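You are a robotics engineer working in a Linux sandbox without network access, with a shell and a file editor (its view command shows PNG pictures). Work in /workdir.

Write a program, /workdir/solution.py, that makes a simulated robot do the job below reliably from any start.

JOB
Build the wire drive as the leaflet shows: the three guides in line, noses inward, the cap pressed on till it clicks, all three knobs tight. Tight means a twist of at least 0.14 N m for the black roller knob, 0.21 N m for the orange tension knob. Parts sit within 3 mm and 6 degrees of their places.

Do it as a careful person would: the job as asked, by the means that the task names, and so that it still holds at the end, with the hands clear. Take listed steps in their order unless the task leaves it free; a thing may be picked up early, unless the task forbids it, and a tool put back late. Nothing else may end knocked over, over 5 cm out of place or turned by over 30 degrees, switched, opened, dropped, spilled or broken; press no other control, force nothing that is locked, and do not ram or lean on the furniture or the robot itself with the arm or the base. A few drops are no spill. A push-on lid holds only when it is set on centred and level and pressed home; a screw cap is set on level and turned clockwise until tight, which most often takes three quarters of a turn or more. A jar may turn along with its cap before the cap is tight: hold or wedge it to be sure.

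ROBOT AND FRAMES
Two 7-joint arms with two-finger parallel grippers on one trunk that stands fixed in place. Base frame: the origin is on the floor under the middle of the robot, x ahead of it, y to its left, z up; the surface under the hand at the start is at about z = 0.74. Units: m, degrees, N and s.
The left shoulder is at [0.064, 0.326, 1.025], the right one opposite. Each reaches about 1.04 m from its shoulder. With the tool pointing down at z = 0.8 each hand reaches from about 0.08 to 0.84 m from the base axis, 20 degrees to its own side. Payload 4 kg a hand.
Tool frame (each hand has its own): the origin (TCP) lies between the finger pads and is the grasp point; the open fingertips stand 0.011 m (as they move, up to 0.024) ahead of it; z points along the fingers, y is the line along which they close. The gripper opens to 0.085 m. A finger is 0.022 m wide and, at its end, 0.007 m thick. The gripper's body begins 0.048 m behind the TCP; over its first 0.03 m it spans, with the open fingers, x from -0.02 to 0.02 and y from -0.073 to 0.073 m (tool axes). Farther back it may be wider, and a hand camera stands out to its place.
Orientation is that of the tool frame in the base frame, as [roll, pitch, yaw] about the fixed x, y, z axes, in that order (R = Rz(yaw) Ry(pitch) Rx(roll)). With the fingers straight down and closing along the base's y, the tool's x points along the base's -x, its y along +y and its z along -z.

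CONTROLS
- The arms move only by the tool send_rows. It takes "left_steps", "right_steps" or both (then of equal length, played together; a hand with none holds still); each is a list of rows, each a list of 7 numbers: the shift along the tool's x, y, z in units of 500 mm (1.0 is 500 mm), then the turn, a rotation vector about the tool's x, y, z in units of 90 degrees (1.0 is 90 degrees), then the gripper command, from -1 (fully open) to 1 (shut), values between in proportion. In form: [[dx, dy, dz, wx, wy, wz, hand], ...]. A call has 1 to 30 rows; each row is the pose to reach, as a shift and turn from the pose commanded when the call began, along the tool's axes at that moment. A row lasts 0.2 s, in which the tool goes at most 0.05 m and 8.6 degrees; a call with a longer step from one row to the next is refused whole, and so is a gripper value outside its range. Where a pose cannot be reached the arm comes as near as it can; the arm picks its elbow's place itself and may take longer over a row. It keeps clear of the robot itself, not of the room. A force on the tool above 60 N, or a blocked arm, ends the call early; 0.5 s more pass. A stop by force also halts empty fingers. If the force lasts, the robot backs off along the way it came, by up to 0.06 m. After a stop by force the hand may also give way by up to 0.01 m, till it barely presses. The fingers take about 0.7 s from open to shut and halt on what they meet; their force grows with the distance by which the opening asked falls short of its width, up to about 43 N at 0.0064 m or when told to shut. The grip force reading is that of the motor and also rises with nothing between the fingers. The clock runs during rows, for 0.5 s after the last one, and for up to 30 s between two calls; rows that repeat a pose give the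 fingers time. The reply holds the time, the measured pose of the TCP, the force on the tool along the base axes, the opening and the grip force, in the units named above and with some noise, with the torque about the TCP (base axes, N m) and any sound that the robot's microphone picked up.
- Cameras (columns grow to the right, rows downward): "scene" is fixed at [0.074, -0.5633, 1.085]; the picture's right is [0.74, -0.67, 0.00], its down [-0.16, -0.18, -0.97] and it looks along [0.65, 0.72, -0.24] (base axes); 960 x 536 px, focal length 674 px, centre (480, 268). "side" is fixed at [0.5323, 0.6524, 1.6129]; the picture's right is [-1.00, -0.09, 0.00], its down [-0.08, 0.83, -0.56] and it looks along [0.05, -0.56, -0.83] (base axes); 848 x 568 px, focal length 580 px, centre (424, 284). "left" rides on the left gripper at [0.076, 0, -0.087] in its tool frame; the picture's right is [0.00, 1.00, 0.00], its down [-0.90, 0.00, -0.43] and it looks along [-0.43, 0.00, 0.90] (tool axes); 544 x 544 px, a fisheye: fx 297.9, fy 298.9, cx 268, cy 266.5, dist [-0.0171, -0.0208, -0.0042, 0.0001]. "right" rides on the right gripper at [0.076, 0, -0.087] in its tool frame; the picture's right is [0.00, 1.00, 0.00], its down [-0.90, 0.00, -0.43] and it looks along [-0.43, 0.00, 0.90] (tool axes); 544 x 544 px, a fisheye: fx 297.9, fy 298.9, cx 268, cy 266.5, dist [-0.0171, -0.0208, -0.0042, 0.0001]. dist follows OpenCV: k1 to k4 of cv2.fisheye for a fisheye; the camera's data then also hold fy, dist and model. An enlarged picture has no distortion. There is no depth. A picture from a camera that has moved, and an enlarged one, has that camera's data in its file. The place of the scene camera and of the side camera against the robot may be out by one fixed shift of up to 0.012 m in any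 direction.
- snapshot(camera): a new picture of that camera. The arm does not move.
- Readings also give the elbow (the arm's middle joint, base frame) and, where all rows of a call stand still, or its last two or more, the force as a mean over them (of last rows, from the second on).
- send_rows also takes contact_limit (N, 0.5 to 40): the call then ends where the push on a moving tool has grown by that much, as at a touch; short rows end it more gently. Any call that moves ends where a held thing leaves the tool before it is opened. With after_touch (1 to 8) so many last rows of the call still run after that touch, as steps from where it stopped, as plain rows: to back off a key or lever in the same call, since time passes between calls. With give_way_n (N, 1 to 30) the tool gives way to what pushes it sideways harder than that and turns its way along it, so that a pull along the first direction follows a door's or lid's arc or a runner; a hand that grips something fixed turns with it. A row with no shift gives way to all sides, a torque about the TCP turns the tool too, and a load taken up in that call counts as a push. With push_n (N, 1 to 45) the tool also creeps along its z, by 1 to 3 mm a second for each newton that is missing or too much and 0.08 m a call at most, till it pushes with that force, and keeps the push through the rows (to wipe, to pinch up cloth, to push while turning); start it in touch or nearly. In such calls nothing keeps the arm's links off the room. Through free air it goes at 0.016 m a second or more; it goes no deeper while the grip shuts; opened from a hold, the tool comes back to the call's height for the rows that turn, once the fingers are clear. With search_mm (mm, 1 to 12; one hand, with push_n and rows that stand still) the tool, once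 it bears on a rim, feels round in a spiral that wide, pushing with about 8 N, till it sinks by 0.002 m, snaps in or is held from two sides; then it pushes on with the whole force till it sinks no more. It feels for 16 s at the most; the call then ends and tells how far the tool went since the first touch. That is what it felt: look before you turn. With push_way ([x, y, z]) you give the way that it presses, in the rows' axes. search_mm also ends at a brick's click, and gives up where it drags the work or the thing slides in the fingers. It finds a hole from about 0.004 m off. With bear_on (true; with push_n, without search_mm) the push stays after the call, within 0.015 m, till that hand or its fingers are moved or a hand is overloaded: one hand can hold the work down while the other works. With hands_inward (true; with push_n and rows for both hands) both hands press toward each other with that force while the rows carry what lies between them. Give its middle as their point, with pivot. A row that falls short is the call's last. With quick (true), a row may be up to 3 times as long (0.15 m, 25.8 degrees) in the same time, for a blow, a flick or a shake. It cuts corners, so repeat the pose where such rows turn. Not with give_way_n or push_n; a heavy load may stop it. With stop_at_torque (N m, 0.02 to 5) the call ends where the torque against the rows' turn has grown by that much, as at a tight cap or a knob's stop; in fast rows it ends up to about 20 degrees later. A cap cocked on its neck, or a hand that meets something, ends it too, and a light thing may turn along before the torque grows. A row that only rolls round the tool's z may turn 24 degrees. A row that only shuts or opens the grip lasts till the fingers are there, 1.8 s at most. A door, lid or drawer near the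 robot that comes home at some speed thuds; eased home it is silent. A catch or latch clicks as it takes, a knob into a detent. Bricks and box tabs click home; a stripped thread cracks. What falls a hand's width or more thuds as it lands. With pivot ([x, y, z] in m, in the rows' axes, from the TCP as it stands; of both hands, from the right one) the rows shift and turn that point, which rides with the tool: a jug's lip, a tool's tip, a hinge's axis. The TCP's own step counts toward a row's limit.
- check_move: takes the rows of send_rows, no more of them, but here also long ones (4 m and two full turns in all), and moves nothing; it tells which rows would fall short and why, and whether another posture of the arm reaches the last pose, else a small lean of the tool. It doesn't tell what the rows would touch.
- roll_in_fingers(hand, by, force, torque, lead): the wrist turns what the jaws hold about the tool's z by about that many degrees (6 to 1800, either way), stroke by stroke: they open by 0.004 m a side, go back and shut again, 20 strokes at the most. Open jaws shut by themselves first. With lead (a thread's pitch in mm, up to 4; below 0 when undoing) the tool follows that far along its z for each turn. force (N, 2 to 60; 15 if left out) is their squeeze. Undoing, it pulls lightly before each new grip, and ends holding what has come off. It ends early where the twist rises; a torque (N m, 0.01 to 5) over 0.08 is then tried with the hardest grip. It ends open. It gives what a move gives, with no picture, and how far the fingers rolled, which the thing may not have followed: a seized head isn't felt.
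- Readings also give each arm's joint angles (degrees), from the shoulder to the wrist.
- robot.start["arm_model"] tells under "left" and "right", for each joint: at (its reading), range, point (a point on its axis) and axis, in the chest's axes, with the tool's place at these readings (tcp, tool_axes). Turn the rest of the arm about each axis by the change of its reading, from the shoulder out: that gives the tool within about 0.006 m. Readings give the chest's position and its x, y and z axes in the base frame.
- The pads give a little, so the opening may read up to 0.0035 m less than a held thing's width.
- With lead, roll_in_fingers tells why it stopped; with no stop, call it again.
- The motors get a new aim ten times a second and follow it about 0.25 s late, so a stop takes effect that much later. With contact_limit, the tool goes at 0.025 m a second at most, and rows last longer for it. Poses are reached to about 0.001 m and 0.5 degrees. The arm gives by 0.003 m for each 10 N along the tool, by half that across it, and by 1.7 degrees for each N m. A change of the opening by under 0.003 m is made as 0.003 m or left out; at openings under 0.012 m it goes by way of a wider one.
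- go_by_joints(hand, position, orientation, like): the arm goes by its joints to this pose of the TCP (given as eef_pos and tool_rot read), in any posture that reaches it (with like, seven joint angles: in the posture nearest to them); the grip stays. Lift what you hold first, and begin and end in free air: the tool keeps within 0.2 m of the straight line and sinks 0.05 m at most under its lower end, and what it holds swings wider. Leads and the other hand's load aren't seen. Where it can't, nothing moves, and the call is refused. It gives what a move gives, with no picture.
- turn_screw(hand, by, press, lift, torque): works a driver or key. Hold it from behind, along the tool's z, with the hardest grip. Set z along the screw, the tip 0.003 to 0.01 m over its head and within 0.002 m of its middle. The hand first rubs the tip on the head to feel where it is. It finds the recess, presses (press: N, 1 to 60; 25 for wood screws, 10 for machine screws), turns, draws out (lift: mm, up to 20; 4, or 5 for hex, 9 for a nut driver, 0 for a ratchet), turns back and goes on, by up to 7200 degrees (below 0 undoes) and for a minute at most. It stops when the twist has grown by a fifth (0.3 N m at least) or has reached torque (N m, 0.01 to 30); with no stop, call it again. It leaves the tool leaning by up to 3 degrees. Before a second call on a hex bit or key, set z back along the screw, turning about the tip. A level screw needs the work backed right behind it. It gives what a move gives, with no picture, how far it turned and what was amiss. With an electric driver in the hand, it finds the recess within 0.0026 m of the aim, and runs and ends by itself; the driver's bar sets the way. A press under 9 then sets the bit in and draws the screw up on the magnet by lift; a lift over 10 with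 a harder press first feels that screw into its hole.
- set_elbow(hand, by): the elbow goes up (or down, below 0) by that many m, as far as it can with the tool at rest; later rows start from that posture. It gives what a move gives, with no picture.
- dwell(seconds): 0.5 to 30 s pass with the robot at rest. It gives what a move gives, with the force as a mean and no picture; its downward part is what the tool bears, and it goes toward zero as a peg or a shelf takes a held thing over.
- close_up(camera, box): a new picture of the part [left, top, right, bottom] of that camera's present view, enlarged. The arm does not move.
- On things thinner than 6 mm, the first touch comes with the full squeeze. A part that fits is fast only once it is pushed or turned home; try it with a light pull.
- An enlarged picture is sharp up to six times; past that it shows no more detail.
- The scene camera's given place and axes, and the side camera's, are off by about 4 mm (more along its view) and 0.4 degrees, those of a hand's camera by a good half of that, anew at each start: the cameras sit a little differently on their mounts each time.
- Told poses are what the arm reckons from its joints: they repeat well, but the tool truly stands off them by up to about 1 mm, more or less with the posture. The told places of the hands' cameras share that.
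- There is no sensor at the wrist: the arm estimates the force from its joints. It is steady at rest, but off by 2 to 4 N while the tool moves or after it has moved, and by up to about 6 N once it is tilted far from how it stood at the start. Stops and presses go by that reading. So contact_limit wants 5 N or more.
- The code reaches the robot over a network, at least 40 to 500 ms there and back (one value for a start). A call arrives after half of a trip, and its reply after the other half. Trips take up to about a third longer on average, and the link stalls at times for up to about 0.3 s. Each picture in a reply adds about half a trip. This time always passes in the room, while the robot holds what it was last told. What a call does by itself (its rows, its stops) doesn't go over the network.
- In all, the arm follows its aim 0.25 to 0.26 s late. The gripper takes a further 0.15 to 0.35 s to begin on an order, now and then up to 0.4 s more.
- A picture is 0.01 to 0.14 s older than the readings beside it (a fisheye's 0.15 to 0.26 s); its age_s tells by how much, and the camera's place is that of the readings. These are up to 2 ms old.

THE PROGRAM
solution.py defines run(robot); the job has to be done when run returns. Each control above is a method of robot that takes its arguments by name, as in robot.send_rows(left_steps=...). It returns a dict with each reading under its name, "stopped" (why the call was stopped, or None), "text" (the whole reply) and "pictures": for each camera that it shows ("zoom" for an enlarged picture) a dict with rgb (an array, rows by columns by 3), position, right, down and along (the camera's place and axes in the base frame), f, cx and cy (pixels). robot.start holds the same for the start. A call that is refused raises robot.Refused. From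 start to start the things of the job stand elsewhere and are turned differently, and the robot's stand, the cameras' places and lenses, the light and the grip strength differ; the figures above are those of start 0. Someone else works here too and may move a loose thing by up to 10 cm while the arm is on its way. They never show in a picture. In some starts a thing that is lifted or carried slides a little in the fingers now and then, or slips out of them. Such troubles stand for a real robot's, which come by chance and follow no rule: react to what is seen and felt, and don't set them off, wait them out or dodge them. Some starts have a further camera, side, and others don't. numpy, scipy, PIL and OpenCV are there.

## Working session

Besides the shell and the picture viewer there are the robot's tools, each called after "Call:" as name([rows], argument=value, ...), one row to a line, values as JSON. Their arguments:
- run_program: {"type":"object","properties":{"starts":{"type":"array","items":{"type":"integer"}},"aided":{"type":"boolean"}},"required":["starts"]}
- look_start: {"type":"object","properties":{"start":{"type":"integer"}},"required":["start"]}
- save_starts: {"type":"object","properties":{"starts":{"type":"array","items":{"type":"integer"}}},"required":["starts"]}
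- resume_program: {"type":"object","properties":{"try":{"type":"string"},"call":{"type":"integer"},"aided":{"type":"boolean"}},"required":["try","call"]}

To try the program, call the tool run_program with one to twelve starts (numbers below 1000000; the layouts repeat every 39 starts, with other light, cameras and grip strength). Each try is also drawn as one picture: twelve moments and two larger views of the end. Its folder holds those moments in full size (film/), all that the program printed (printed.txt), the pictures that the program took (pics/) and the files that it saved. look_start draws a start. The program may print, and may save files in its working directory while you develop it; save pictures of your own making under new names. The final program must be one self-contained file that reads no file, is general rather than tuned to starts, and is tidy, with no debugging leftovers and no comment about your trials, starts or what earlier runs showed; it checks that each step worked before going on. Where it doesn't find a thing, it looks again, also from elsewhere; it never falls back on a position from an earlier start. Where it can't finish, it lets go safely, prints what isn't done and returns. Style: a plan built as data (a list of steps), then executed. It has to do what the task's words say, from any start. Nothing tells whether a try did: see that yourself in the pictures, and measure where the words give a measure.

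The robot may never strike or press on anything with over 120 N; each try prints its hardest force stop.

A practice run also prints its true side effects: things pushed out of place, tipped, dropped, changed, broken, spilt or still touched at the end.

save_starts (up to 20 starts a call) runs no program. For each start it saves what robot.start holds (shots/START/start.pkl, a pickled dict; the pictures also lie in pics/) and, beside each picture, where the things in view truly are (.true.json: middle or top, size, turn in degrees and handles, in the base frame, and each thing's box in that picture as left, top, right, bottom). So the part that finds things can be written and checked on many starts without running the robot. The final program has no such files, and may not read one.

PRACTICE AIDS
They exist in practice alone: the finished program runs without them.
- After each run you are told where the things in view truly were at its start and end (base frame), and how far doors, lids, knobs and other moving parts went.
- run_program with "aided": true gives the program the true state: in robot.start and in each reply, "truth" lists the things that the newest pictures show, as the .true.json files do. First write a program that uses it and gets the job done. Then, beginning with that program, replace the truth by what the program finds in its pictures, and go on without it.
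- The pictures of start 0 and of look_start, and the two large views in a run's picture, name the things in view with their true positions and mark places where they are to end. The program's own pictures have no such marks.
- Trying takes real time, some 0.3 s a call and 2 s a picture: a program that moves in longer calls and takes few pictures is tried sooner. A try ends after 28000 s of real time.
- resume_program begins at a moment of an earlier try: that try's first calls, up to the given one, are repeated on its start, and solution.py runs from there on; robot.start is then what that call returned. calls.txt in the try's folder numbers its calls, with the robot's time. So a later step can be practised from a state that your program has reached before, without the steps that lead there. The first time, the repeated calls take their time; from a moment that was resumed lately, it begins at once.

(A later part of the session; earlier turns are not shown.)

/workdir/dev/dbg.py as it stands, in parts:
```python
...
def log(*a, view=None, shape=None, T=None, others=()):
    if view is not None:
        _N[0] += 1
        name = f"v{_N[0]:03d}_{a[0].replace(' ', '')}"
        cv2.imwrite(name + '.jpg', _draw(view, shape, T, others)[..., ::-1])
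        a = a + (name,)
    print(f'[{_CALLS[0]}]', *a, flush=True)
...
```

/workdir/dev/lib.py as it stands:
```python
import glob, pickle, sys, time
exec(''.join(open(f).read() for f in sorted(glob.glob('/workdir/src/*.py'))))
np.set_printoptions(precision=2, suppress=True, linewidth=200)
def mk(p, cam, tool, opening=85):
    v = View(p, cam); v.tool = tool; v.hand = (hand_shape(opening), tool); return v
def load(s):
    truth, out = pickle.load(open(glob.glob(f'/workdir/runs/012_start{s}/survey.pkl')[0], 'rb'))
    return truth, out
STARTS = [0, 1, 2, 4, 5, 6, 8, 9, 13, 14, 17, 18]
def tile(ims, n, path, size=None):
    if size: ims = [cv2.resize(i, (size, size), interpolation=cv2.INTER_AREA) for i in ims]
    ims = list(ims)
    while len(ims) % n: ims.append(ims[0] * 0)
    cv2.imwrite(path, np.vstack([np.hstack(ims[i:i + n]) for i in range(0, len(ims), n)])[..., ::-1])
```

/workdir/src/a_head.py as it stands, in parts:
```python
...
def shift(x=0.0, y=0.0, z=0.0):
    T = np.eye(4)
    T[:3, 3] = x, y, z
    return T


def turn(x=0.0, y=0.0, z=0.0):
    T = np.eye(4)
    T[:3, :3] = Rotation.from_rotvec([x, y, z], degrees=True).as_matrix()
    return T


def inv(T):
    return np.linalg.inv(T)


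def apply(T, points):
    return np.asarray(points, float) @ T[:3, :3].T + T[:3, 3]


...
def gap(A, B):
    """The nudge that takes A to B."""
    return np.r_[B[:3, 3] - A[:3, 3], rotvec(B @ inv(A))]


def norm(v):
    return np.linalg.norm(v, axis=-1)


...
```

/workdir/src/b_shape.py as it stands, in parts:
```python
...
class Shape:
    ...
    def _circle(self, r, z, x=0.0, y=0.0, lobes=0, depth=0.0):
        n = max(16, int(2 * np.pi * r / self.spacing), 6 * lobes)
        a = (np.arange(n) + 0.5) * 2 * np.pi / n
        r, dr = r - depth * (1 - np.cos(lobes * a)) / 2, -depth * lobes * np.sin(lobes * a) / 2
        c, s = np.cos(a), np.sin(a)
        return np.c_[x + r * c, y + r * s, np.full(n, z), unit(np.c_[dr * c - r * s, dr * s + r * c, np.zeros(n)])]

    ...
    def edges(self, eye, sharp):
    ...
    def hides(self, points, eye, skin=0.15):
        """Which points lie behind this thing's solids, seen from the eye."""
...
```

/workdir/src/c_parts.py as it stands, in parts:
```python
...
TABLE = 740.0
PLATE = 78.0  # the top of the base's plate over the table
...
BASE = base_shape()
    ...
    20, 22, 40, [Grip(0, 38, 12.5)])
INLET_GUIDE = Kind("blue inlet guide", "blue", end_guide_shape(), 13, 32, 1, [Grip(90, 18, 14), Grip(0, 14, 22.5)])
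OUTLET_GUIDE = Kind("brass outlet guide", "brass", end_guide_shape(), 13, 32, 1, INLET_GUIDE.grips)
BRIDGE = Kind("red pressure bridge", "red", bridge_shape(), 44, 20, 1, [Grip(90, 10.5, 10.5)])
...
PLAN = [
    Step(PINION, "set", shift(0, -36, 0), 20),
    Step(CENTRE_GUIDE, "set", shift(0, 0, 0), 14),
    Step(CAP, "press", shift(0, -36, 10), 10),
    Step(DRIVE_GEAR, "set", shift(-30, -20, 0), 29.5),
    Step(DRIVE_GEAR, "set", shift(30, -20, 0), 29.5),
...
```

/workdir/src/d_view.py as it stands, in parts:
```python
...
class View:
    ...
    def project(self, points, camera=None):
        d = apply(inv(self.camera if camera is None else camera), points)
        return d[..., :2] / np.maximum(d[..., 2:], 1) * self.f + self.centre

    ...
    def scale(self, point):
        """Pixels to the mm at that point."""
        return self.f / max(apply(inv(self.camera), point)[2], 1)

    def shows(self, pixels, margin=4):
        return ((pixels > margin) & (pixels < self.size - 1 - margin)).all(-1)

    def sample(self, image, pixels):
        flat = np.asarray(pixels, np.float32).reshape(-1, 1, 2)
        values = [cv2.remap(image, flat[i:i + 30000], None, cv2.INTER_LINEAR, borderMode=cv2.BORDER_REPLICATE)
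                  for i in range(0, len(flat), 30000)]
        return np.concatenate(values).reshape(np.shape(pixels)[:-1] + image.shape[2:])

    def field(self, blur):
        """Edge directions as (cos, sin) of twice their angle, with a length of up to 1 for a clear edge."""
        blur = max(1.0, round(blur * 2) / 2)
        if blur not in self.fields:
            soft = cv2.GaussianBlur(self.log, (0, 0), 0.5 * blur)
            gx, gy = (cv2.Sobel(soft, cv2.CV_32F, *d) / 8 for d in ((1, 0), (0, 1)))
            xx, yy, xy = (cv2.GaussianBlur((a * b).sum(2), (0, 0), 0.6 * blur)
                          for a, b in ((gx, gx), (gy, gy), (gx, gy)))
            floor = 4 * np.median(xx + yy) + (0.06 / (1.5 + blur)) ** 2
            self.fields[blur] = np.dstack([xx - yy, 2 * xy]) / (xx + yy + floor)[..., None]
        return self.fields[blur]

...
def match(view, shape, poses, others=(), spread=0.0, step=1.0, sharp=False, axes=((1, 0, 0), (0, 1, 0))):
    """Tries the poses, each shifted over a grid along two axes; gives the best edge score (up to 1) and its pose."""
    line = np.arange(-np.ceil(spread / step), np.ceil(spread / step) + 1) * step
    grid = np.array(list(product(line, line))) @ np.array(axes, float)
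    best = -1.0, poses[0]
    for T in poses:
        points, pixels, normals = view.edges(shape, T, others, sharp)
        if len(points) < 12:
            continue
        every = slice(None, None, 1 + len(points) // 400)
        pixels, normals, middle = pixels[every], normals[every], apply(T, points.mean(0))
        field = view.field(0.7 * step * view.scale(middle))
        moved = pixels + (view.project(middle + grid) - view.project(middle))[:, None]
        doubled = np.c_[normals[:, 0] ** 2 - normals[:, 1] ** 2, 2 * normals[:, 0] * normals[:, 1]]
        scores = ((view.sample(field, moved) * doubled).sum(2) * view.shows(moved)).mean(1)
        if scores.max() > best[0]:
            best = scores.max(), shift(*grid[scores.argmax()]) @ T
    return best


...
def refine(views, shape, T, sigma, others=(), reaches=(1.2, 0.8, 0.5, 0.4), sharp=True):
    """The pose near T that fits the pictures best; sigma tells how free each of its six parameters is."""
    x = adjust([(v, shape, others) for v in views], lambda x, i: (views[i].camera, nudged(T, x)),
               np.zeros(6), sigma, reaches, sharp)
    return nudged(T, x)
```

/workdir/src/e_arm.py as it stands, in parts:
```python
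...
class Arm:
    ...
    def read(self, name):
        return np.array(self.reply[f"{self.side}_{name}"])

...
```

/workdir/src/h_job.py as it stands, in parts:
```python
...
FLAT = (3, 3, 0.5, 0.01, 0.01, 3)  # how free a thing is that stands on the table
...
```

View /tmp/a.png

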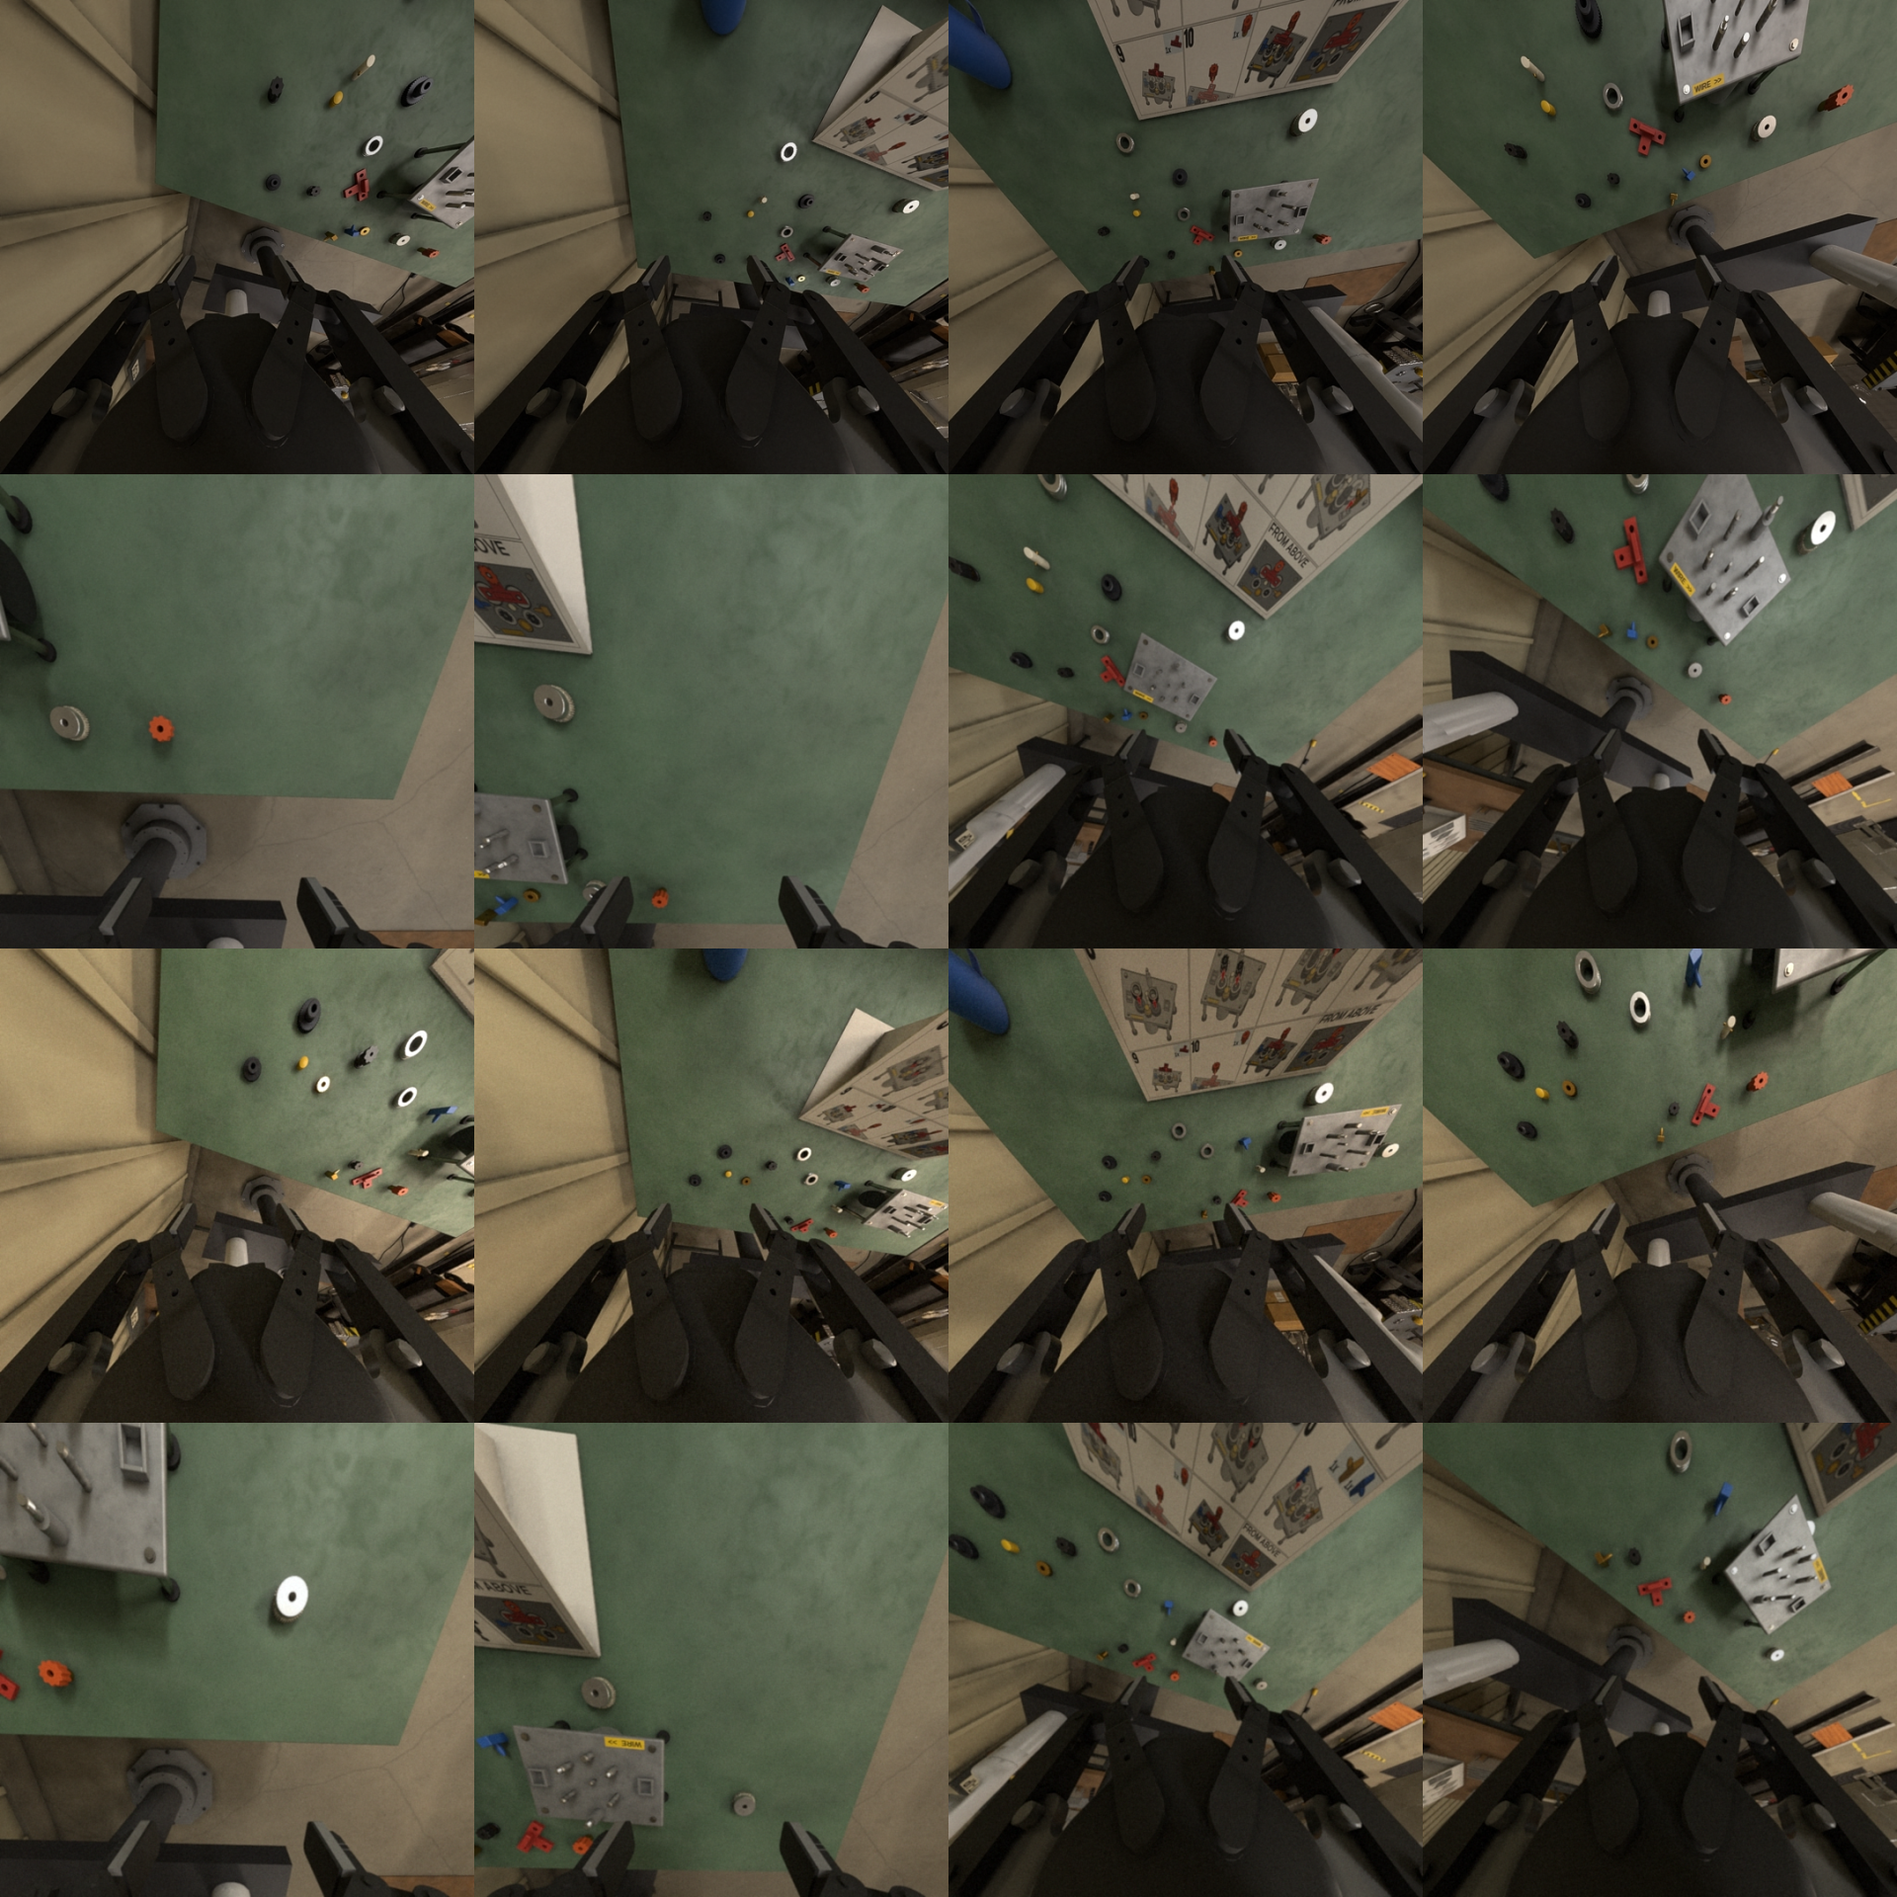

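```bash
cd /workdir && python3 - <<'EOF'
exec(open('/workdir/dev/lib.py').read())
ims=[]
for s in (0,13,5):
    t,out=load(s)
    print([(round(o[1]['f']),round(o[1]['cx']),round(o[1]['cy']),o[1]['rgb'].shape) for o in out])
    zs=[z for o in out for z in o[4]]
    ims+=[z[1]['rgb'] for z in zs][:24]
    print([ (round(z[1]['f']),z[1]['rgb'].shape[:2]) for z in zs][:10])
tile(ims,9,'/tmp/a.png',220)
EOF
```

```text
[(127, 272, 272, (544, 544, 3)), (127, 272, 272, (544, 544, 3)), (127, 272, 272, (544, 544, 3)), (127, 272, 272, (544, 544, 3)), (242, 258, 424, (544, 544, 3)), (242, 266, 422, (544, 544, 3)), (127, 272, 272, (544, 544, 3)), (127, 272, 272, (544, 544, 3))]
[(1179, (544, 544)), (895, (544, 544)), (759, (544, 544)), (1221, (544, 544)), (1677, (544, 544)), (663, (544, 544)), (1434, (544, 544)), (1679, (544, 544)), (490, (544, 544)), (1232, (544, 544))]
[(127, 272, 272, (544, 544, 3)), (127, 272, 272, (544, 544, 3)), (127, 272, 272, (544, 544, 3)), (127, 272, 272, (544, 544, 3)), (241, 265, 422, (544, 544, 3)), (242, 266, 422, (544, 544, 3)), (127, 272, 272, (544, 544, 3)), (127, 272, 272, (544, 544, 3))]
[(322, (544, 544)), (858, (544, 544)), (622, (544, 544)), (592, (544, 544)), (1566, (544, 544)), (1722, (544, 544)), (1564, (544, 544)), (1670, (544, 544)), (1212, (544, 544)), (1070, (544, 544))]
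[(127, 272, 272, (544, 544, 3)), (127, 272, 272, (544, 544, 3)), (127, 272, 272, (544, 544, 3)), (127, 272, 272, (544, 544, 3)), (242, 258, 425, (544, 544, 3)), (241, 268, 421, (544, 544, 3)), (127, 272, 272, (544, 544, 3)), (127, 272, 272, (544, 544, 3))]
[(1159, (544, 544)), (881, (544, 544)), (1652, (544, 544)), (1380, (544, 544)), (842, (544, 544)), (1358, (544, 544)), (329, (544, 544)), (1696, (544, 544)), (1599, (544, 544)), (1614, (544, 544))]
```

View /tmp/a.png

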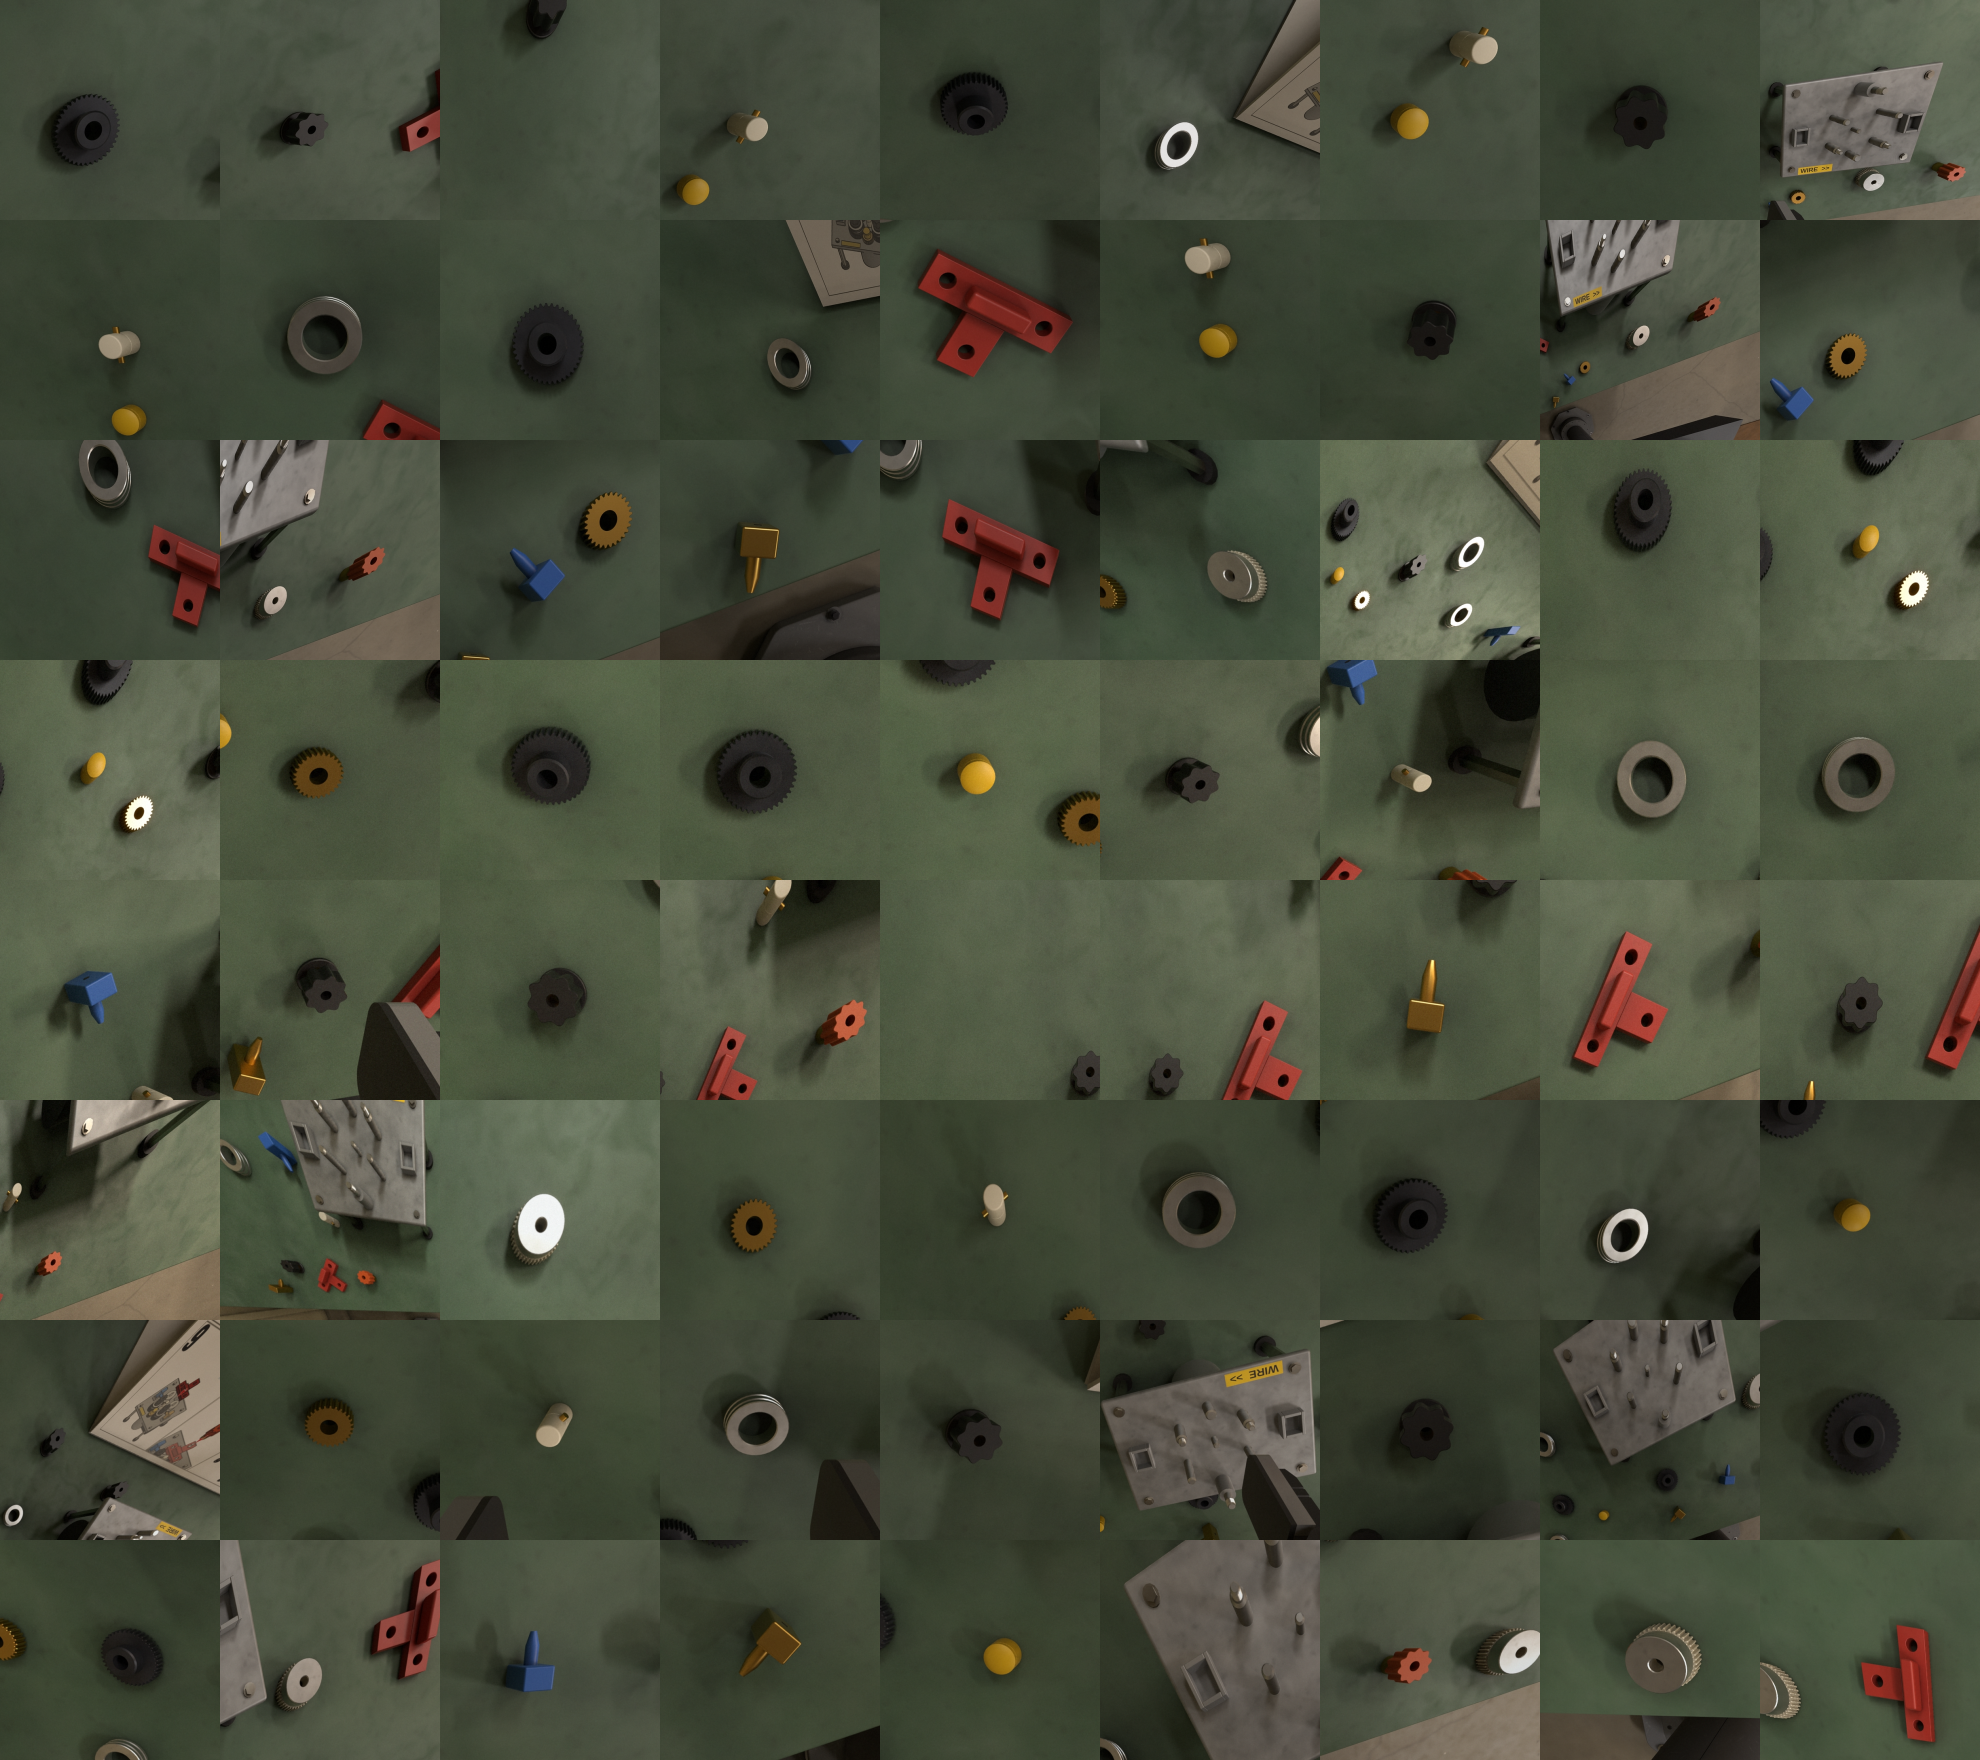

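```bash
cd /workdir && cat > dev/t1.py <<'EOF'
exec(open('/workdir/dev/lib.py').read())
KINDS=list({s.kind.name:s.kind for s in PLAN}.values())
def locate(view, kind, guess, others, spread, swing):
    step = 0.6 if kind.folds > 20 else 1.2
    swing = min(swing, 180 / kind.folds) if kind.folds else 0
    n = int(np.radians(swing) * kind.radius / step)
    poses = [guess @ turn(z=k * swing / (n + 0.5)) for k in range(-n, n + 1)]
    T = match(view, kind.shape, poses, others, spread, step, True)[1]
    T = refine([view], kind.shape, T, FLAT, others)
    return match(view, kind.shape, [T], others, step=0.3, sharp=True)[0], T
rng=np.random.default_rng(0)
res=[]
t0=time.time()
for s in STARTS[int(sys.argv[1])::2]:
    truth,out=load(s)
    b=[t for t in truth if 'base' in t['name']][0]
    B=shift(b['centre'][0]*1000,b['centre'][1]*1000,TABLE)@turn(z=b['yaw'])@shift(0,-2.4,PLATE)
    for o in out:
        for t,p,cam,tool in o[4]:
            if 'base' in t['name']: continue
            v=mk(p,cam,tool);P=np.array(t['centre'])*1000
            d=apply(inv(cam),P);off=np.degrees(np.arctan2(norm(d[:2]),d[2]))
            if off>40 or not v.shows(v.project(P),100) or BASE.hides(apply(inv(B),P[None]),apply(inv(B),v.eye))[0]: continue
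            if v.hand[0].hides(apply(inv(tool),P[None]),apply(inv(tool),v.eye))[0]: continue
            if rng.random()<0.3: continue
            k0=[k for k in KINDS if k.name==t['name']][0]
            T=shift(P[0],P[1],TABLE)@turn(z=t['yaw'])@(shift(0,-16.5) if k0 is BRIDGE else shift(-9.5) if 'let guide' in k0.name else shift())
            g=shift(*(T[:2,3]+rng.normal(0,2,2)),TABLE)
            sc=[locate(v,k,g,[v.hand,(BASE,B)],8,180) if k is not OUTLET_GUIDE else (0,T) for k in KINDS]
            i=KINDS.index(k0) if k0 is not OUTLET_GUIDE else KINDS.index(INLET_GUIDE)
            res.append((s,t['name'],i,[x[0] for x in sc],gap(T,sc[i][1]),v.scale(P)))
print(time.time()-t0,len(res))
pickle.dump(res,open(f'/tmp/r{sys.argv[1]}.pkl','wb'))
EOF
cat > dev/t1r.py <<'EOF'
exec(open('/workdir/dev/lib.py').read())
KINDS=list({s.kind.name:s.kind for s in PLAN}.values())
res=pickle.load(open('/tmp/r0.pkl','rb'))+pickle.load(open('/tmp/r1.pkl','rb'))
for k in KINDS:
    r=[x for x in res if x[1]==k.name];S=np.array([x[3] for x in r]);i=r[0][2]
    own=S[:,i].copy();S[:,i]=0
    print(f'{k.name:24s} n={len(r)} own min {own.min():.2f} med {np.median(own):.2f} margin min {(own-S.max(1)).min():.2f}',S.max(0),'err',max(norm(x[4][:2]) for x in r).round(1))
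EOF
export OMP_NUM_THREADS=1; python3 dev/t1.py 0 & python3 dev/t1.py 1; wait; python3 dev/t1r.py
```

```text
249.2377758026123 92
283.84939193725586 103
brass pinion             n=17 own min 0.39 med 0.65 margin min 0.05 [0.   0.26 0.35 0.19 0.35 0.4  0.26 0.28 0.   0.14 0.29] err 4.3
white centre guide       n=15 own min 0.63 med 0.74 margin min 0.27 [0.09 0.   0.49 0.14 0.15 0.21 0.12 0.41 0.   0.11 0.18] err 4.5
yellow shaft cap         n=15 own min 0.89 med 0.94 margin min 0.49 [0.07 0.46 0.   0.21 0.21 0.31 0.12 0.35 0.   0.1  0.24] err 4.6
black drive gear         n=24 own min 0.39 med 0.57 margin min 0.05 [0.3  0.48 0.53 0.   0.4  0.34 0.31 0.39 0.   0.1  0.25] err 5.3
grooved feed roller      n=23 own min 0.69 med 0.87 margin min 0.30 [0.08 0.43 0.57 0.3  0.   0.41 0.53 0.33 0.   0.12 0.25] err 4.6
black roller knob        n=28 own min 0.69 med 0.84 margin min 0.33 [0.09 0.44 0.47 0.19 0.35 0.   0.25 0.42 0.   0.13 0.42] err 4.6
geared pressure roller   n=19 own min 0.54 med 0.63 margin min -0.15 [0.15 0.4  0.27 0.27 0.7  0.29 0.   0.26 0.   0.12 0.26] err 4.4
blue inlet guide         n=14 own min 0.52 med 0.82 margin min 0.31 [0.1  0.58 0.39 0.17 0.18 0.27 0.19 0.   0.   0.19 0.21] err 5.2
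brass outlet guide       n=13 own min 0.62 med 0.74 margin min 0.20 [0.09 0.51 0.53 0.16 0.2  0.3  0.14 0.   0.   0.17 0.15] err 5.0
red pressure bridge      n=14 own min 0.79 med 0.87 margin min 0.35 [0.09 0.45 0.45 0.16 0.22 0.28 0.14 0.52 0.   0.   0.28] err 5.2
orange tension knob      n=13 own min 0.76 med 0.83 margin min 0.37 [0.1  0.36 0.37 0.13 0.28 0.48 0.2  0.34 0.   0.12 0.  ] err 5.1
```

```bash
cd /workdir && python3 - <<'EOF'
import re
p='src/b_shape.py';s=open(p).read()
s=s.replace("""        n = max(16, int(2 * np.pi * r / self.spacing), 6 * lobes)
        a = (np.arange(n) + 0.5) * 2 * np.pi / n
""","""        n = max(16, int(2 * np.pi * r / self.spacing))
        n = lobes * max(4, n // lobes) if lobes else n
        a = np.arange(n) * 2 * np.pi / n
""")
open(p,'w').write(s)
s=open('dev/t1.py').read()
s=s.replace("            if rng.random()<0.3: continue\n","")
s=s.replace("sc=[locate(v,k,g,[v.hand,(BASE,B)],8,180) if k is not OUTLET_GUIDE else (0,T) for k in KINDS]",
"""sc=[locate(v,k,g,[v.hand,(BASE,B)],8,180) if k is k0 and k.folds>20 else (0,T) for k in KINDS]
            pts,px,nm=v.edges(k0.shape,T,[v.hand,(BASE,B)])
            m=np.zeros(v.rgb.shape[:2],np.uint8);cv2.fillConvexPoly(m,cv2.convexHull(px.astype(np.int32)),1)
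            ring=(cv2.dilate(m,np.ones((61,61)))>0)&~(cv2.dilate(m,np.ones((31,31)))>0)
            col=(np.median(v.log[m>0],0),np.median(v.log[ring],0))""")
s=s.replace("if k0 is not OUTLET_GUIDE else KINDS.index(INLET_GUIDE)","").replace("v.scale(P)))","v.scale(P),col))")
open('dev/t2.py','w').write(s)
EOF
export OMP_NUM_THREADS=1; python3 dev/t2.py 0 & python3 dev/t2.py 1; wait; python3 - <<'EOF'
exec(open('/workdir/dev/lib.py').read())
KINDS=list({s.kind.name:s.kind for s in PLAN}.values())
res=pickle.load(open('/tmp/r0.pkl','rb'))+pickle.load(open('/tmp/r1.pkl','rb'))
def f(c): return np.array([c[0]-c[1],c[2]-c[1],c.mean()])
for k in KINDS:
    r=[x for x in res if x[1]==k.name];own=np.array([x[3][x[2]] for x in r])
    C=np.array([f(x[6][0])-[0,0,x[6][1].mean()] for x in r])
    print(f'{k.name:24s} n={len(r)} own min {own.min():.2f} med {np.median(own):.2f}',C.min(0),np.median(C,0),C.max(0))
C=np.array([f(x[6][1]) for x in res]);print('table',np.percentile(C,[1,10,50,90,99],axis=0))
EOF
```

```text
6.233136415481567 113
6.845862150192261 128
brass pinion             n=19 own min 0.54 med 0.79 [ 0.29 -1.11 -0.38] [ 0.32 -0.88 -0.11] [ 0.42 -0.72  0.07]
white centre guide       n=18 own min 0.00 med 0.00 [-0.06 -0.35  0.05] [ 0.09 -0.22  0.59] [ 0.17 -0.11  0.95]
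yellow shaft cap         n=19 own min 0.00 med 0.00 [ 0.21 -1.43  0.11] [ 0.26 -1.17  0.22] [ 0.34 -0.72  0.45]
black drive gear         n=31 own min 0.45 med 0.62 [-0.01 -0.08 -0.66] [ 0.03 -0.03 -0.56] [ 0.11  0.02 -0.36]
grooved feed roller      n=31 own min 0.00 med 0.00 [-0.06 -0.23 -0.25] [ 0.06 -0.19  0.15] [ 0.15 -0.09  0.38]
black roller knob        n=34 own min 0.00 med 0.00 [-0.02 -0.23 -0.73] [ 0.07 -0.1  -0.48] [ 0.17 -0.02 -0.21]
geared pressure roller   n=24 own min 0.58 med 0.67 [-0.01 -0.24  0.01] [ 0.08 -0.12  0.21] [ 0.15 -0.03  0.85]
blue inlet guide         n=16 own min 0.00 med 0.00 [-0.55 -0.14 -0.38] [-0.36  0.35  0.  ] [-0.09  0.52  0.16]
brass outlet guide       n=16 own min 0.00 med 0.00 [-0.   -0.9  -0.57] [ 0.15 -0.71 -0.26] [ 0.3  -0.43 -0.03]
red pressure bridge      n=17 own min 0.00 med 0.00 [ 0.33 -0.24 -0.37] [ 0.77 -0.19 -0.15] [ 0.9  -0.11 -0.05]
orange tension knob      n=16 own min 0.00 med 0.00 [ 0.56 -0.75  0.04] [ 0.77 -0.58  0.12] [ 0.87 -0.33  0.17]
table [[-0.25 -0.32  3.88]
 [-0.16 -0.29  4.07]
 [-0.11 -0.24  4.26]
 [-0.07 -0.18  4.46]
 [-0.03 -0.14  4.64]]
```

```bash
cd /workdir && python3 - <<'EOF'
p='src/d_view.py';s=open(p).read()
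a=s.index("    def sample(");b=s.index("    def field(")
s=s[:a]+'''    def sample(self, image, pixels):
        """The image's values at a two-dimensional array of pixels."""
        return cv2.remap(image, np.asarray(pixels, np.float32), None, cv2.INTER_LINEAR)

'''+s[b:]
s=s.replace("""        pixels, normals, middle = pixels[every], normals[every], apply(T, points.mean(0))
""","""        pixels, normals, middle = pixels[every], normals[every], apply(T, points.mean(0))
""")
s=s.replace("""        moved = pixels + (view.project(middle + grid) - view.project(middle))[:, None]
""","""        moved = np.float32(pixels) + np.float32(view.project(middle + grid) - view.project(middle))[:, None]
""")
s=s.replace("scores = ((view.sample(field, moved) * doubled).sum(2) * view.shows(moved)).mean(1)","scores = view.sample(field, moved).reshape(len(grid), -1) @ np.float32(doubled).ravel() / len(pixels)")
open(p,'w').write(s)
s=open('dev/t1.py').read()
s=s.replace("            if rng.random()<0.3: continue\n","")
s=s.replace("v.scale(P)))","v.scale(P),[len(v.edges(k.shape,x[1],[v.hand,(BASE,B)])[0]) for k,x in zip(KINDS,sc)]))")
open('dev/t1.py','w').write(s)
EOF
cat >> dev/t1r.py <<'EOF'
for off in (0.2,0.3,0.4):
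  print(off)
  for k in KINDS:
    r=[x for x in res if x[1]==k.name];S=(np.array([x[3] for x in r])-off)*np.array([x[6] for x in r]);i=r[0][2]
    own=S[:,i].copy();S[:,i]=-99;j=(S.max(1)/own).argmax()
    print(f'  {k.name:24s} own min {own.min():.0f} med {np.median(own):.0f} worst ratio {(S.max(1)/own).max():.2f}',KINDS[S[j].argmax()].name)
EOF
export OMP_NUM_THREADS=1; python3 dev/t1.py 0 & python3 dev/t1.py 1; wait; python3 dev/t1r.py
```

```text
193.7633843421936 113
219.46517324447632 128
brass pinion             n=19 own min 0.54 med 0.79 margin min 0.15 [0.   0.28 0.32 0.22 0.33 0.43 0.28 0.36 0.   0.14 0.32] err 4.2
white centre guide       n=18 own min 0.63 med 0.74 margin min 0.26 [0.11 0.   0.44 0.16 0.14 0.23 0.15 0.45 0.   0.12 0.17] err 4.5
yellow shaft cap         n=19 own min 0.88 med 0.94 margin min 0.48 [0.14 0.47 0.   0.26 0.23 0.31 0.15 0.36 0.   0.09 0.23] err 4.6
black drive gear         n=31 own min 0.45 med 0.62 margin min 0.13 [0.35 0.46 0.53 0.   0.39 0.39 0.37 0.43 0.   0.1  0.24] err 5.3
grooved feed roller      n=31 own min 0.69 med 0.88 margin min 0.19 [0.21 0.54 0.58 0.45 0.   0.43 0.62 0.33 0.   0.13 0.31] err 5.2
black roller knob        n=34 own min 0.71 med 0.84 margin min 0.36 [0.16 0.46 0.45 0.23 0.36 0.   0.26 0.43 0.   0.16 0.43] err 4.6
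geared pressure roller   n=24 own min 0.58 med 0.67 margin min -0.11 [0.19 0.37 0.29 0.27 0.71 0.37 0.   0.26 0.   0.12 0.27] err 4.5
blue inlet guide         n=16 own min 0.51 med 0.83 margin min 0.31 [0.13 0.58 0.39 0.2  0.2  0.29 0.24 0.   0.   0.17 0.22] err 5.2
brass outlet guide       n=16 own min 0.62 med 0.74 margin min 0.19 [0.11 0.49 0.52 0.18 0.18 0.27 0.16 0.   0.   0.18 0.17] err 5.0
red pressure bridge      n=17 own min 0.79 med 0.87 margin min 0.32 [0.15 0.5  0.45 0.19 0.21 0.29 0.17 0.55 0.   0.   0.3 ] err 5.2
orange tension knob      n=16 own min 0.76 med 0.84 margin min 0.38 [0.15 0.37 0.42 0.16 0.26 0.44 0.22 0.33 0.   0.13 0.  ] err 5.1
0.2
  brass pinion             own min 47 med 82 worst ratio 0.74 black roller knob
  white centre guide       own min 53 med 70 worst ratio 0.59 blue inlet guide
  yellow shaft cap         own min 66 med 71 worst ratio 0.51 white centre guide
  black drive gear         own min 85 med 145 worst ratio 0.36 geared pressure roller
  grooved feed roller      own min 158 med 218 worst ratio 0.68 geared pressure roller
  black roller knob        own min 85 med 108 worst ratio 0.51 grooved feed roller
  geared pressure roller   own min 127 med 174 worst ratio 1.10 grooved feed roller
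  blue inlet guide         own min 45 med 120 worst ratio 0.35 white centre guide
  brass outlet guide       own min 80 med 104 worst ratio 0.35 white centre guide
  red pressure bridge      own min 300 med 361 worst ratio 0.19 blue inlet guide
  orange tension knob      own min 52 med 68 worst ratio 0.61 black roller knob
0.3
  brass pinion             own min 34 med 68 worst ratio 0.57 black roller knob
  white centre guide       own min 41 med 56 worst ratio 0.41 blue inlet guide
  yellow shaft cap         own min 56 med 61 worst ratio 0.37 white centre guide
  black drive gear         own min 51 med 110 worst ratio 0.20 white centre guide
  grooved feed roller      own min 126 med 186 worst ratio 0.60 geared pressure roller
  black roller knob        own min 69 med 91 worst ratio 0.24 blue inlet guide
  geared pressure roller   own min 102 med 136 worst ratio 1.18 grooved feed roller
  blue inlet guide         own min 30 med 101 worst ratio 0.30 white centre guide
  brass outlet guide       own min 61 med 85 worst ratio 0.28 white centre guide
  red pressure bridge      own min 251 med 307 worst ratio 0.16 blue inlet guide
  orange tension knob      own min 42 med 58 worst ratio 0.41 black roller knob
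0.4
  brass pinion             own min 20 med 54 worst ratio 0.22 black roller knob
  white centre guide       own min 28 med 43 worst ratio 0.16 blue inlet guide
  yellow shaft cap         own min 46 med 52 worst ratio 0.18 white centre guide
  black drive gear         own min 18 med 76 worst ratio 0.14 yellow shaft cap
  grooved feed roller      own min 94 med 154 worst ratio 0.49 geared pressure roller
  black roller knob        own min 53 med 75 worst ratio 0.09 white centre guide
  geared pressure roller   own min 70 med 98 worst ratio 1.35 grooved feed roller
  blue inlet guide         own min 16 med 82 worst ratio 0.23 white centre guide
  brass outlet guide       own min 42 med 65 worst ratio 0.16 white centre guide
  red pressure bridge      own min 203 med 253 worst ratio 0.11 blue inlet guide
  orange tension knob      own min 33 med 47 worst ratio 0.14 black roller knob
```

```bash
cd /workdir && python3 - <<'EOF'
s=open('dev/t1.py').read()
s=s.replace("[len(v.edges(k.shape,x[1],[v.hand,(BASE,B)])[0]) for k,x in zip(KINDS,sc)]))","[agree(v,k.shape,x[1],[v.hand,(BASE,B)]) for k,x in zip(KINDS,sc)]))")
s=s.replace("rng=np","""def agree(v,shape,T,others):
    _,px,nm=v.edges(shape,T,others)
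    if len(px)<12: return np.zeros(12)
    a=(v.sample(v.field(0.25*v.scale(T[:3,3])),px[None])[0]*np.c_[nm[:,0]**2-nm[:,1]**2,2*nm[:,0]*nm[:,1]]).sum(1)
    return a[np.argsort(norm(px-px.mean(0)))]
rng=np""")
s=s.replace("if k is not OUTLET_GUIDE else","if k is not OUTLET_GUIDE and (k is not BRIDGE or k is k0) else")
open('dev/t1.py','w').write(s)
EOF
cat > dev/t1r.py <<'EOF'
exec(open('/workdir/dev/lib.py').read())
KINDS=list({s.kind.name:s.kind for s in PLAN}.values())
res=pickle.load(open('/tmp/r0.pkl','rb'))+pickle.load(open('/tmp/r1.pkl','rb'))
for name,f in dict(mean=lambda a:a.mean(),inner=lambda a:a[:len(a)//6].mean(),comb=lambda a:min(a.mean(),a[:len(a)//6].mean()+0.3)).items():
  print(name)
  for k in KINDS:
    r=[x for x in res if x[1]==k.name];S=np.array([[f(a) for a in x[6]] for x in r]);i=r[0][2];S[:,8]=0
    if i!=9:S[:,9]=0
    own=S[:,i].copy();E=(S-0.3)*np.array([[len(a) for a in x[6]] for x in r]);oe=E[:,i].copy();E[:,i]=-99;S[:,i]=0;j=(E.max(1)/oe).argmax()
    print(f'  {k.name:24s} own min {own.min():.2f} med {np.median(own):.2f} other max {S.max():.2f} margin {(own-S.max(1)).min():.2f} worst ratio {(E.max(1)/oe).max():.2f}',KINDS[E[j].argmax()].name)
EOF
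export OMP_NUM_THREADS=1; python3 dev/t1.py 0 & python3 dev/t1.py 1; wait; python3 dev/t1r.py
```

```text
76.038578748703 113
86.74554014205933 128
mean
  brass pinion             own min 0.54 med 0.79 other max 0.43 margin 0.15 worst ratio 0.57 black roller knob
  white centre guide       own min 0.63 med 0.74 other max 0.45 margin 0.26 worst ratio 0.41 blue inlet guide
  yellow shaft cap         own min 0.88 med 0.94 other max 0.47 margin 0.48 worst ratio 0.37 white centre guide
  black drive gear         own min 0.45 med 0.62 other max 0.53 margin 0.13 worst ratio 0.20 white centre guide
  grooved feed roller      own min 0.69 med 0.88 other max 0.62 margin 0.19 worst ratio 0.60 geared pressure roller
  black roller knob        own min 0.71 med 0.84 other max 0.46 margin 0.36 worst ratio 0.24 blue inlet guide
  geared pressure roller   own min 0.58 med 0.67 other max 0.71 margin -0.11 worst ratio 1.18 grooved feed roller
  blue inlet guide         own min 0.51 med 0.83 other max 0.58 margin 0.31 worst ratio 0.30 white centre guide
  brass outlet guide       own min 0.62 med 0.74 other max 0.52 margin 0.19 worst ratio 0.28 white centre guide
  red pressure bridge      own min 0.80 med 0.87 other max 0.55 margin 0.32 worst ratio 0.16 blue inlet guide
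  orange tension knob      own min 0.76 med 0.84 other max 0.44 margin 0.38 worst ratio 0.41 black roller knob
inner
  brass pinion             own min 0.97 med 0.99 other max 0.88 margin 0.11 worst ratio 2.20 geared pressure roller
  white centre guide       own min 0.32 med 0.82 other max 0.76 margin -0.18 worst ratio 14.65 blue inlet guide
  yellow shaft cap         own min 0.94 med 0.96 other max 0.68 margin 0.28 worst ratio 1.18 geared pressure roller
  black drive gear         own min 0.72 med 0.87 other max 0.99 margin -0.25 worst ratio 0.66 brass pinion
  grooved feed roller      own min 0.54 med 0.87 other max 0.92 margin -0.09 worst ratio 1.13 geared pressure roller
  black roller knob        own min 0.49 med 0.93 other max 0.77 margin 0.01 worst ratio 1.09 blue inlet guide
  geared pressure roller   own min 0.49 med 0.87 other max 0.99 margin -0.45 worst ratio 0.81 orange tension knob
  blue inlet guide         own min 0.63 med 0.81 other max 0.58 margin 0.05 worst ratio 0.55 white centre guide
  brass outlet guide       own min 0.58 med 0.77 other max 0.75 margin 0.13 worst ratio 0.54 white centre guide
  red pressure bridge      own min 0.47 med 0.74 other max 0.98 margin -0.15 worst ratio 0.25 orange tension knob
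  orange tension knob      own min 0.83 med 0.98 other max 0.72 margin 0.27 worst ratio 1.09 black roller knob
comb
  brass pinion             own min 0.54 med 0.79 other max 0.43 margin 0.15 worst ratio 0.57 black roller knob
  white centre guide       own min 0.62 med 0.74 other max 0.45 margin 0.28 worst ratio 0.41 blue inlet guide
  yellow shaft cap         own min 0.88 med 0.94 other max 0.47 margin 0.48 worst ratio 0.37 white centre guide
  black drive gear         own min 0.45 med 0.62 other max 0.53 margin 0.13 worst ratio 0.20 white centre guide
  grooved feed roller      own min 0.69 med 0.88 other max 0.62 margin 0.19 worst ratio 0.60 geared pressure roller
  black roller knob        own min 0.71 med 0.84 other max 0.46 margin 0.36 worst ratio 0.24 blue inlet guide
  geared pressure roller   own min 0.58 med 0.67 other max 0.49 margin 0.17 worst ratio 0.40 grooved feed roller
  blue inlet guide         own min 0.51 med 0.83 other max 0.58 margin 0.31 worst ratio 0.30 white centre guide
  brass outlet guide       own min 0.62 med 0.74 other max 0.49 margin 0.19 worst ratio 0.28 white centre guide
  red pressure bridge      own min 0.77 med 0.87 other max 0.55 margin 0.32 worst ratio 0.16 blue inlet guide
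  orange tension knob      own min 0.76 med 0.84 other max 0.44 margin 0.38 worst ratio 0.41 black roller knob
```

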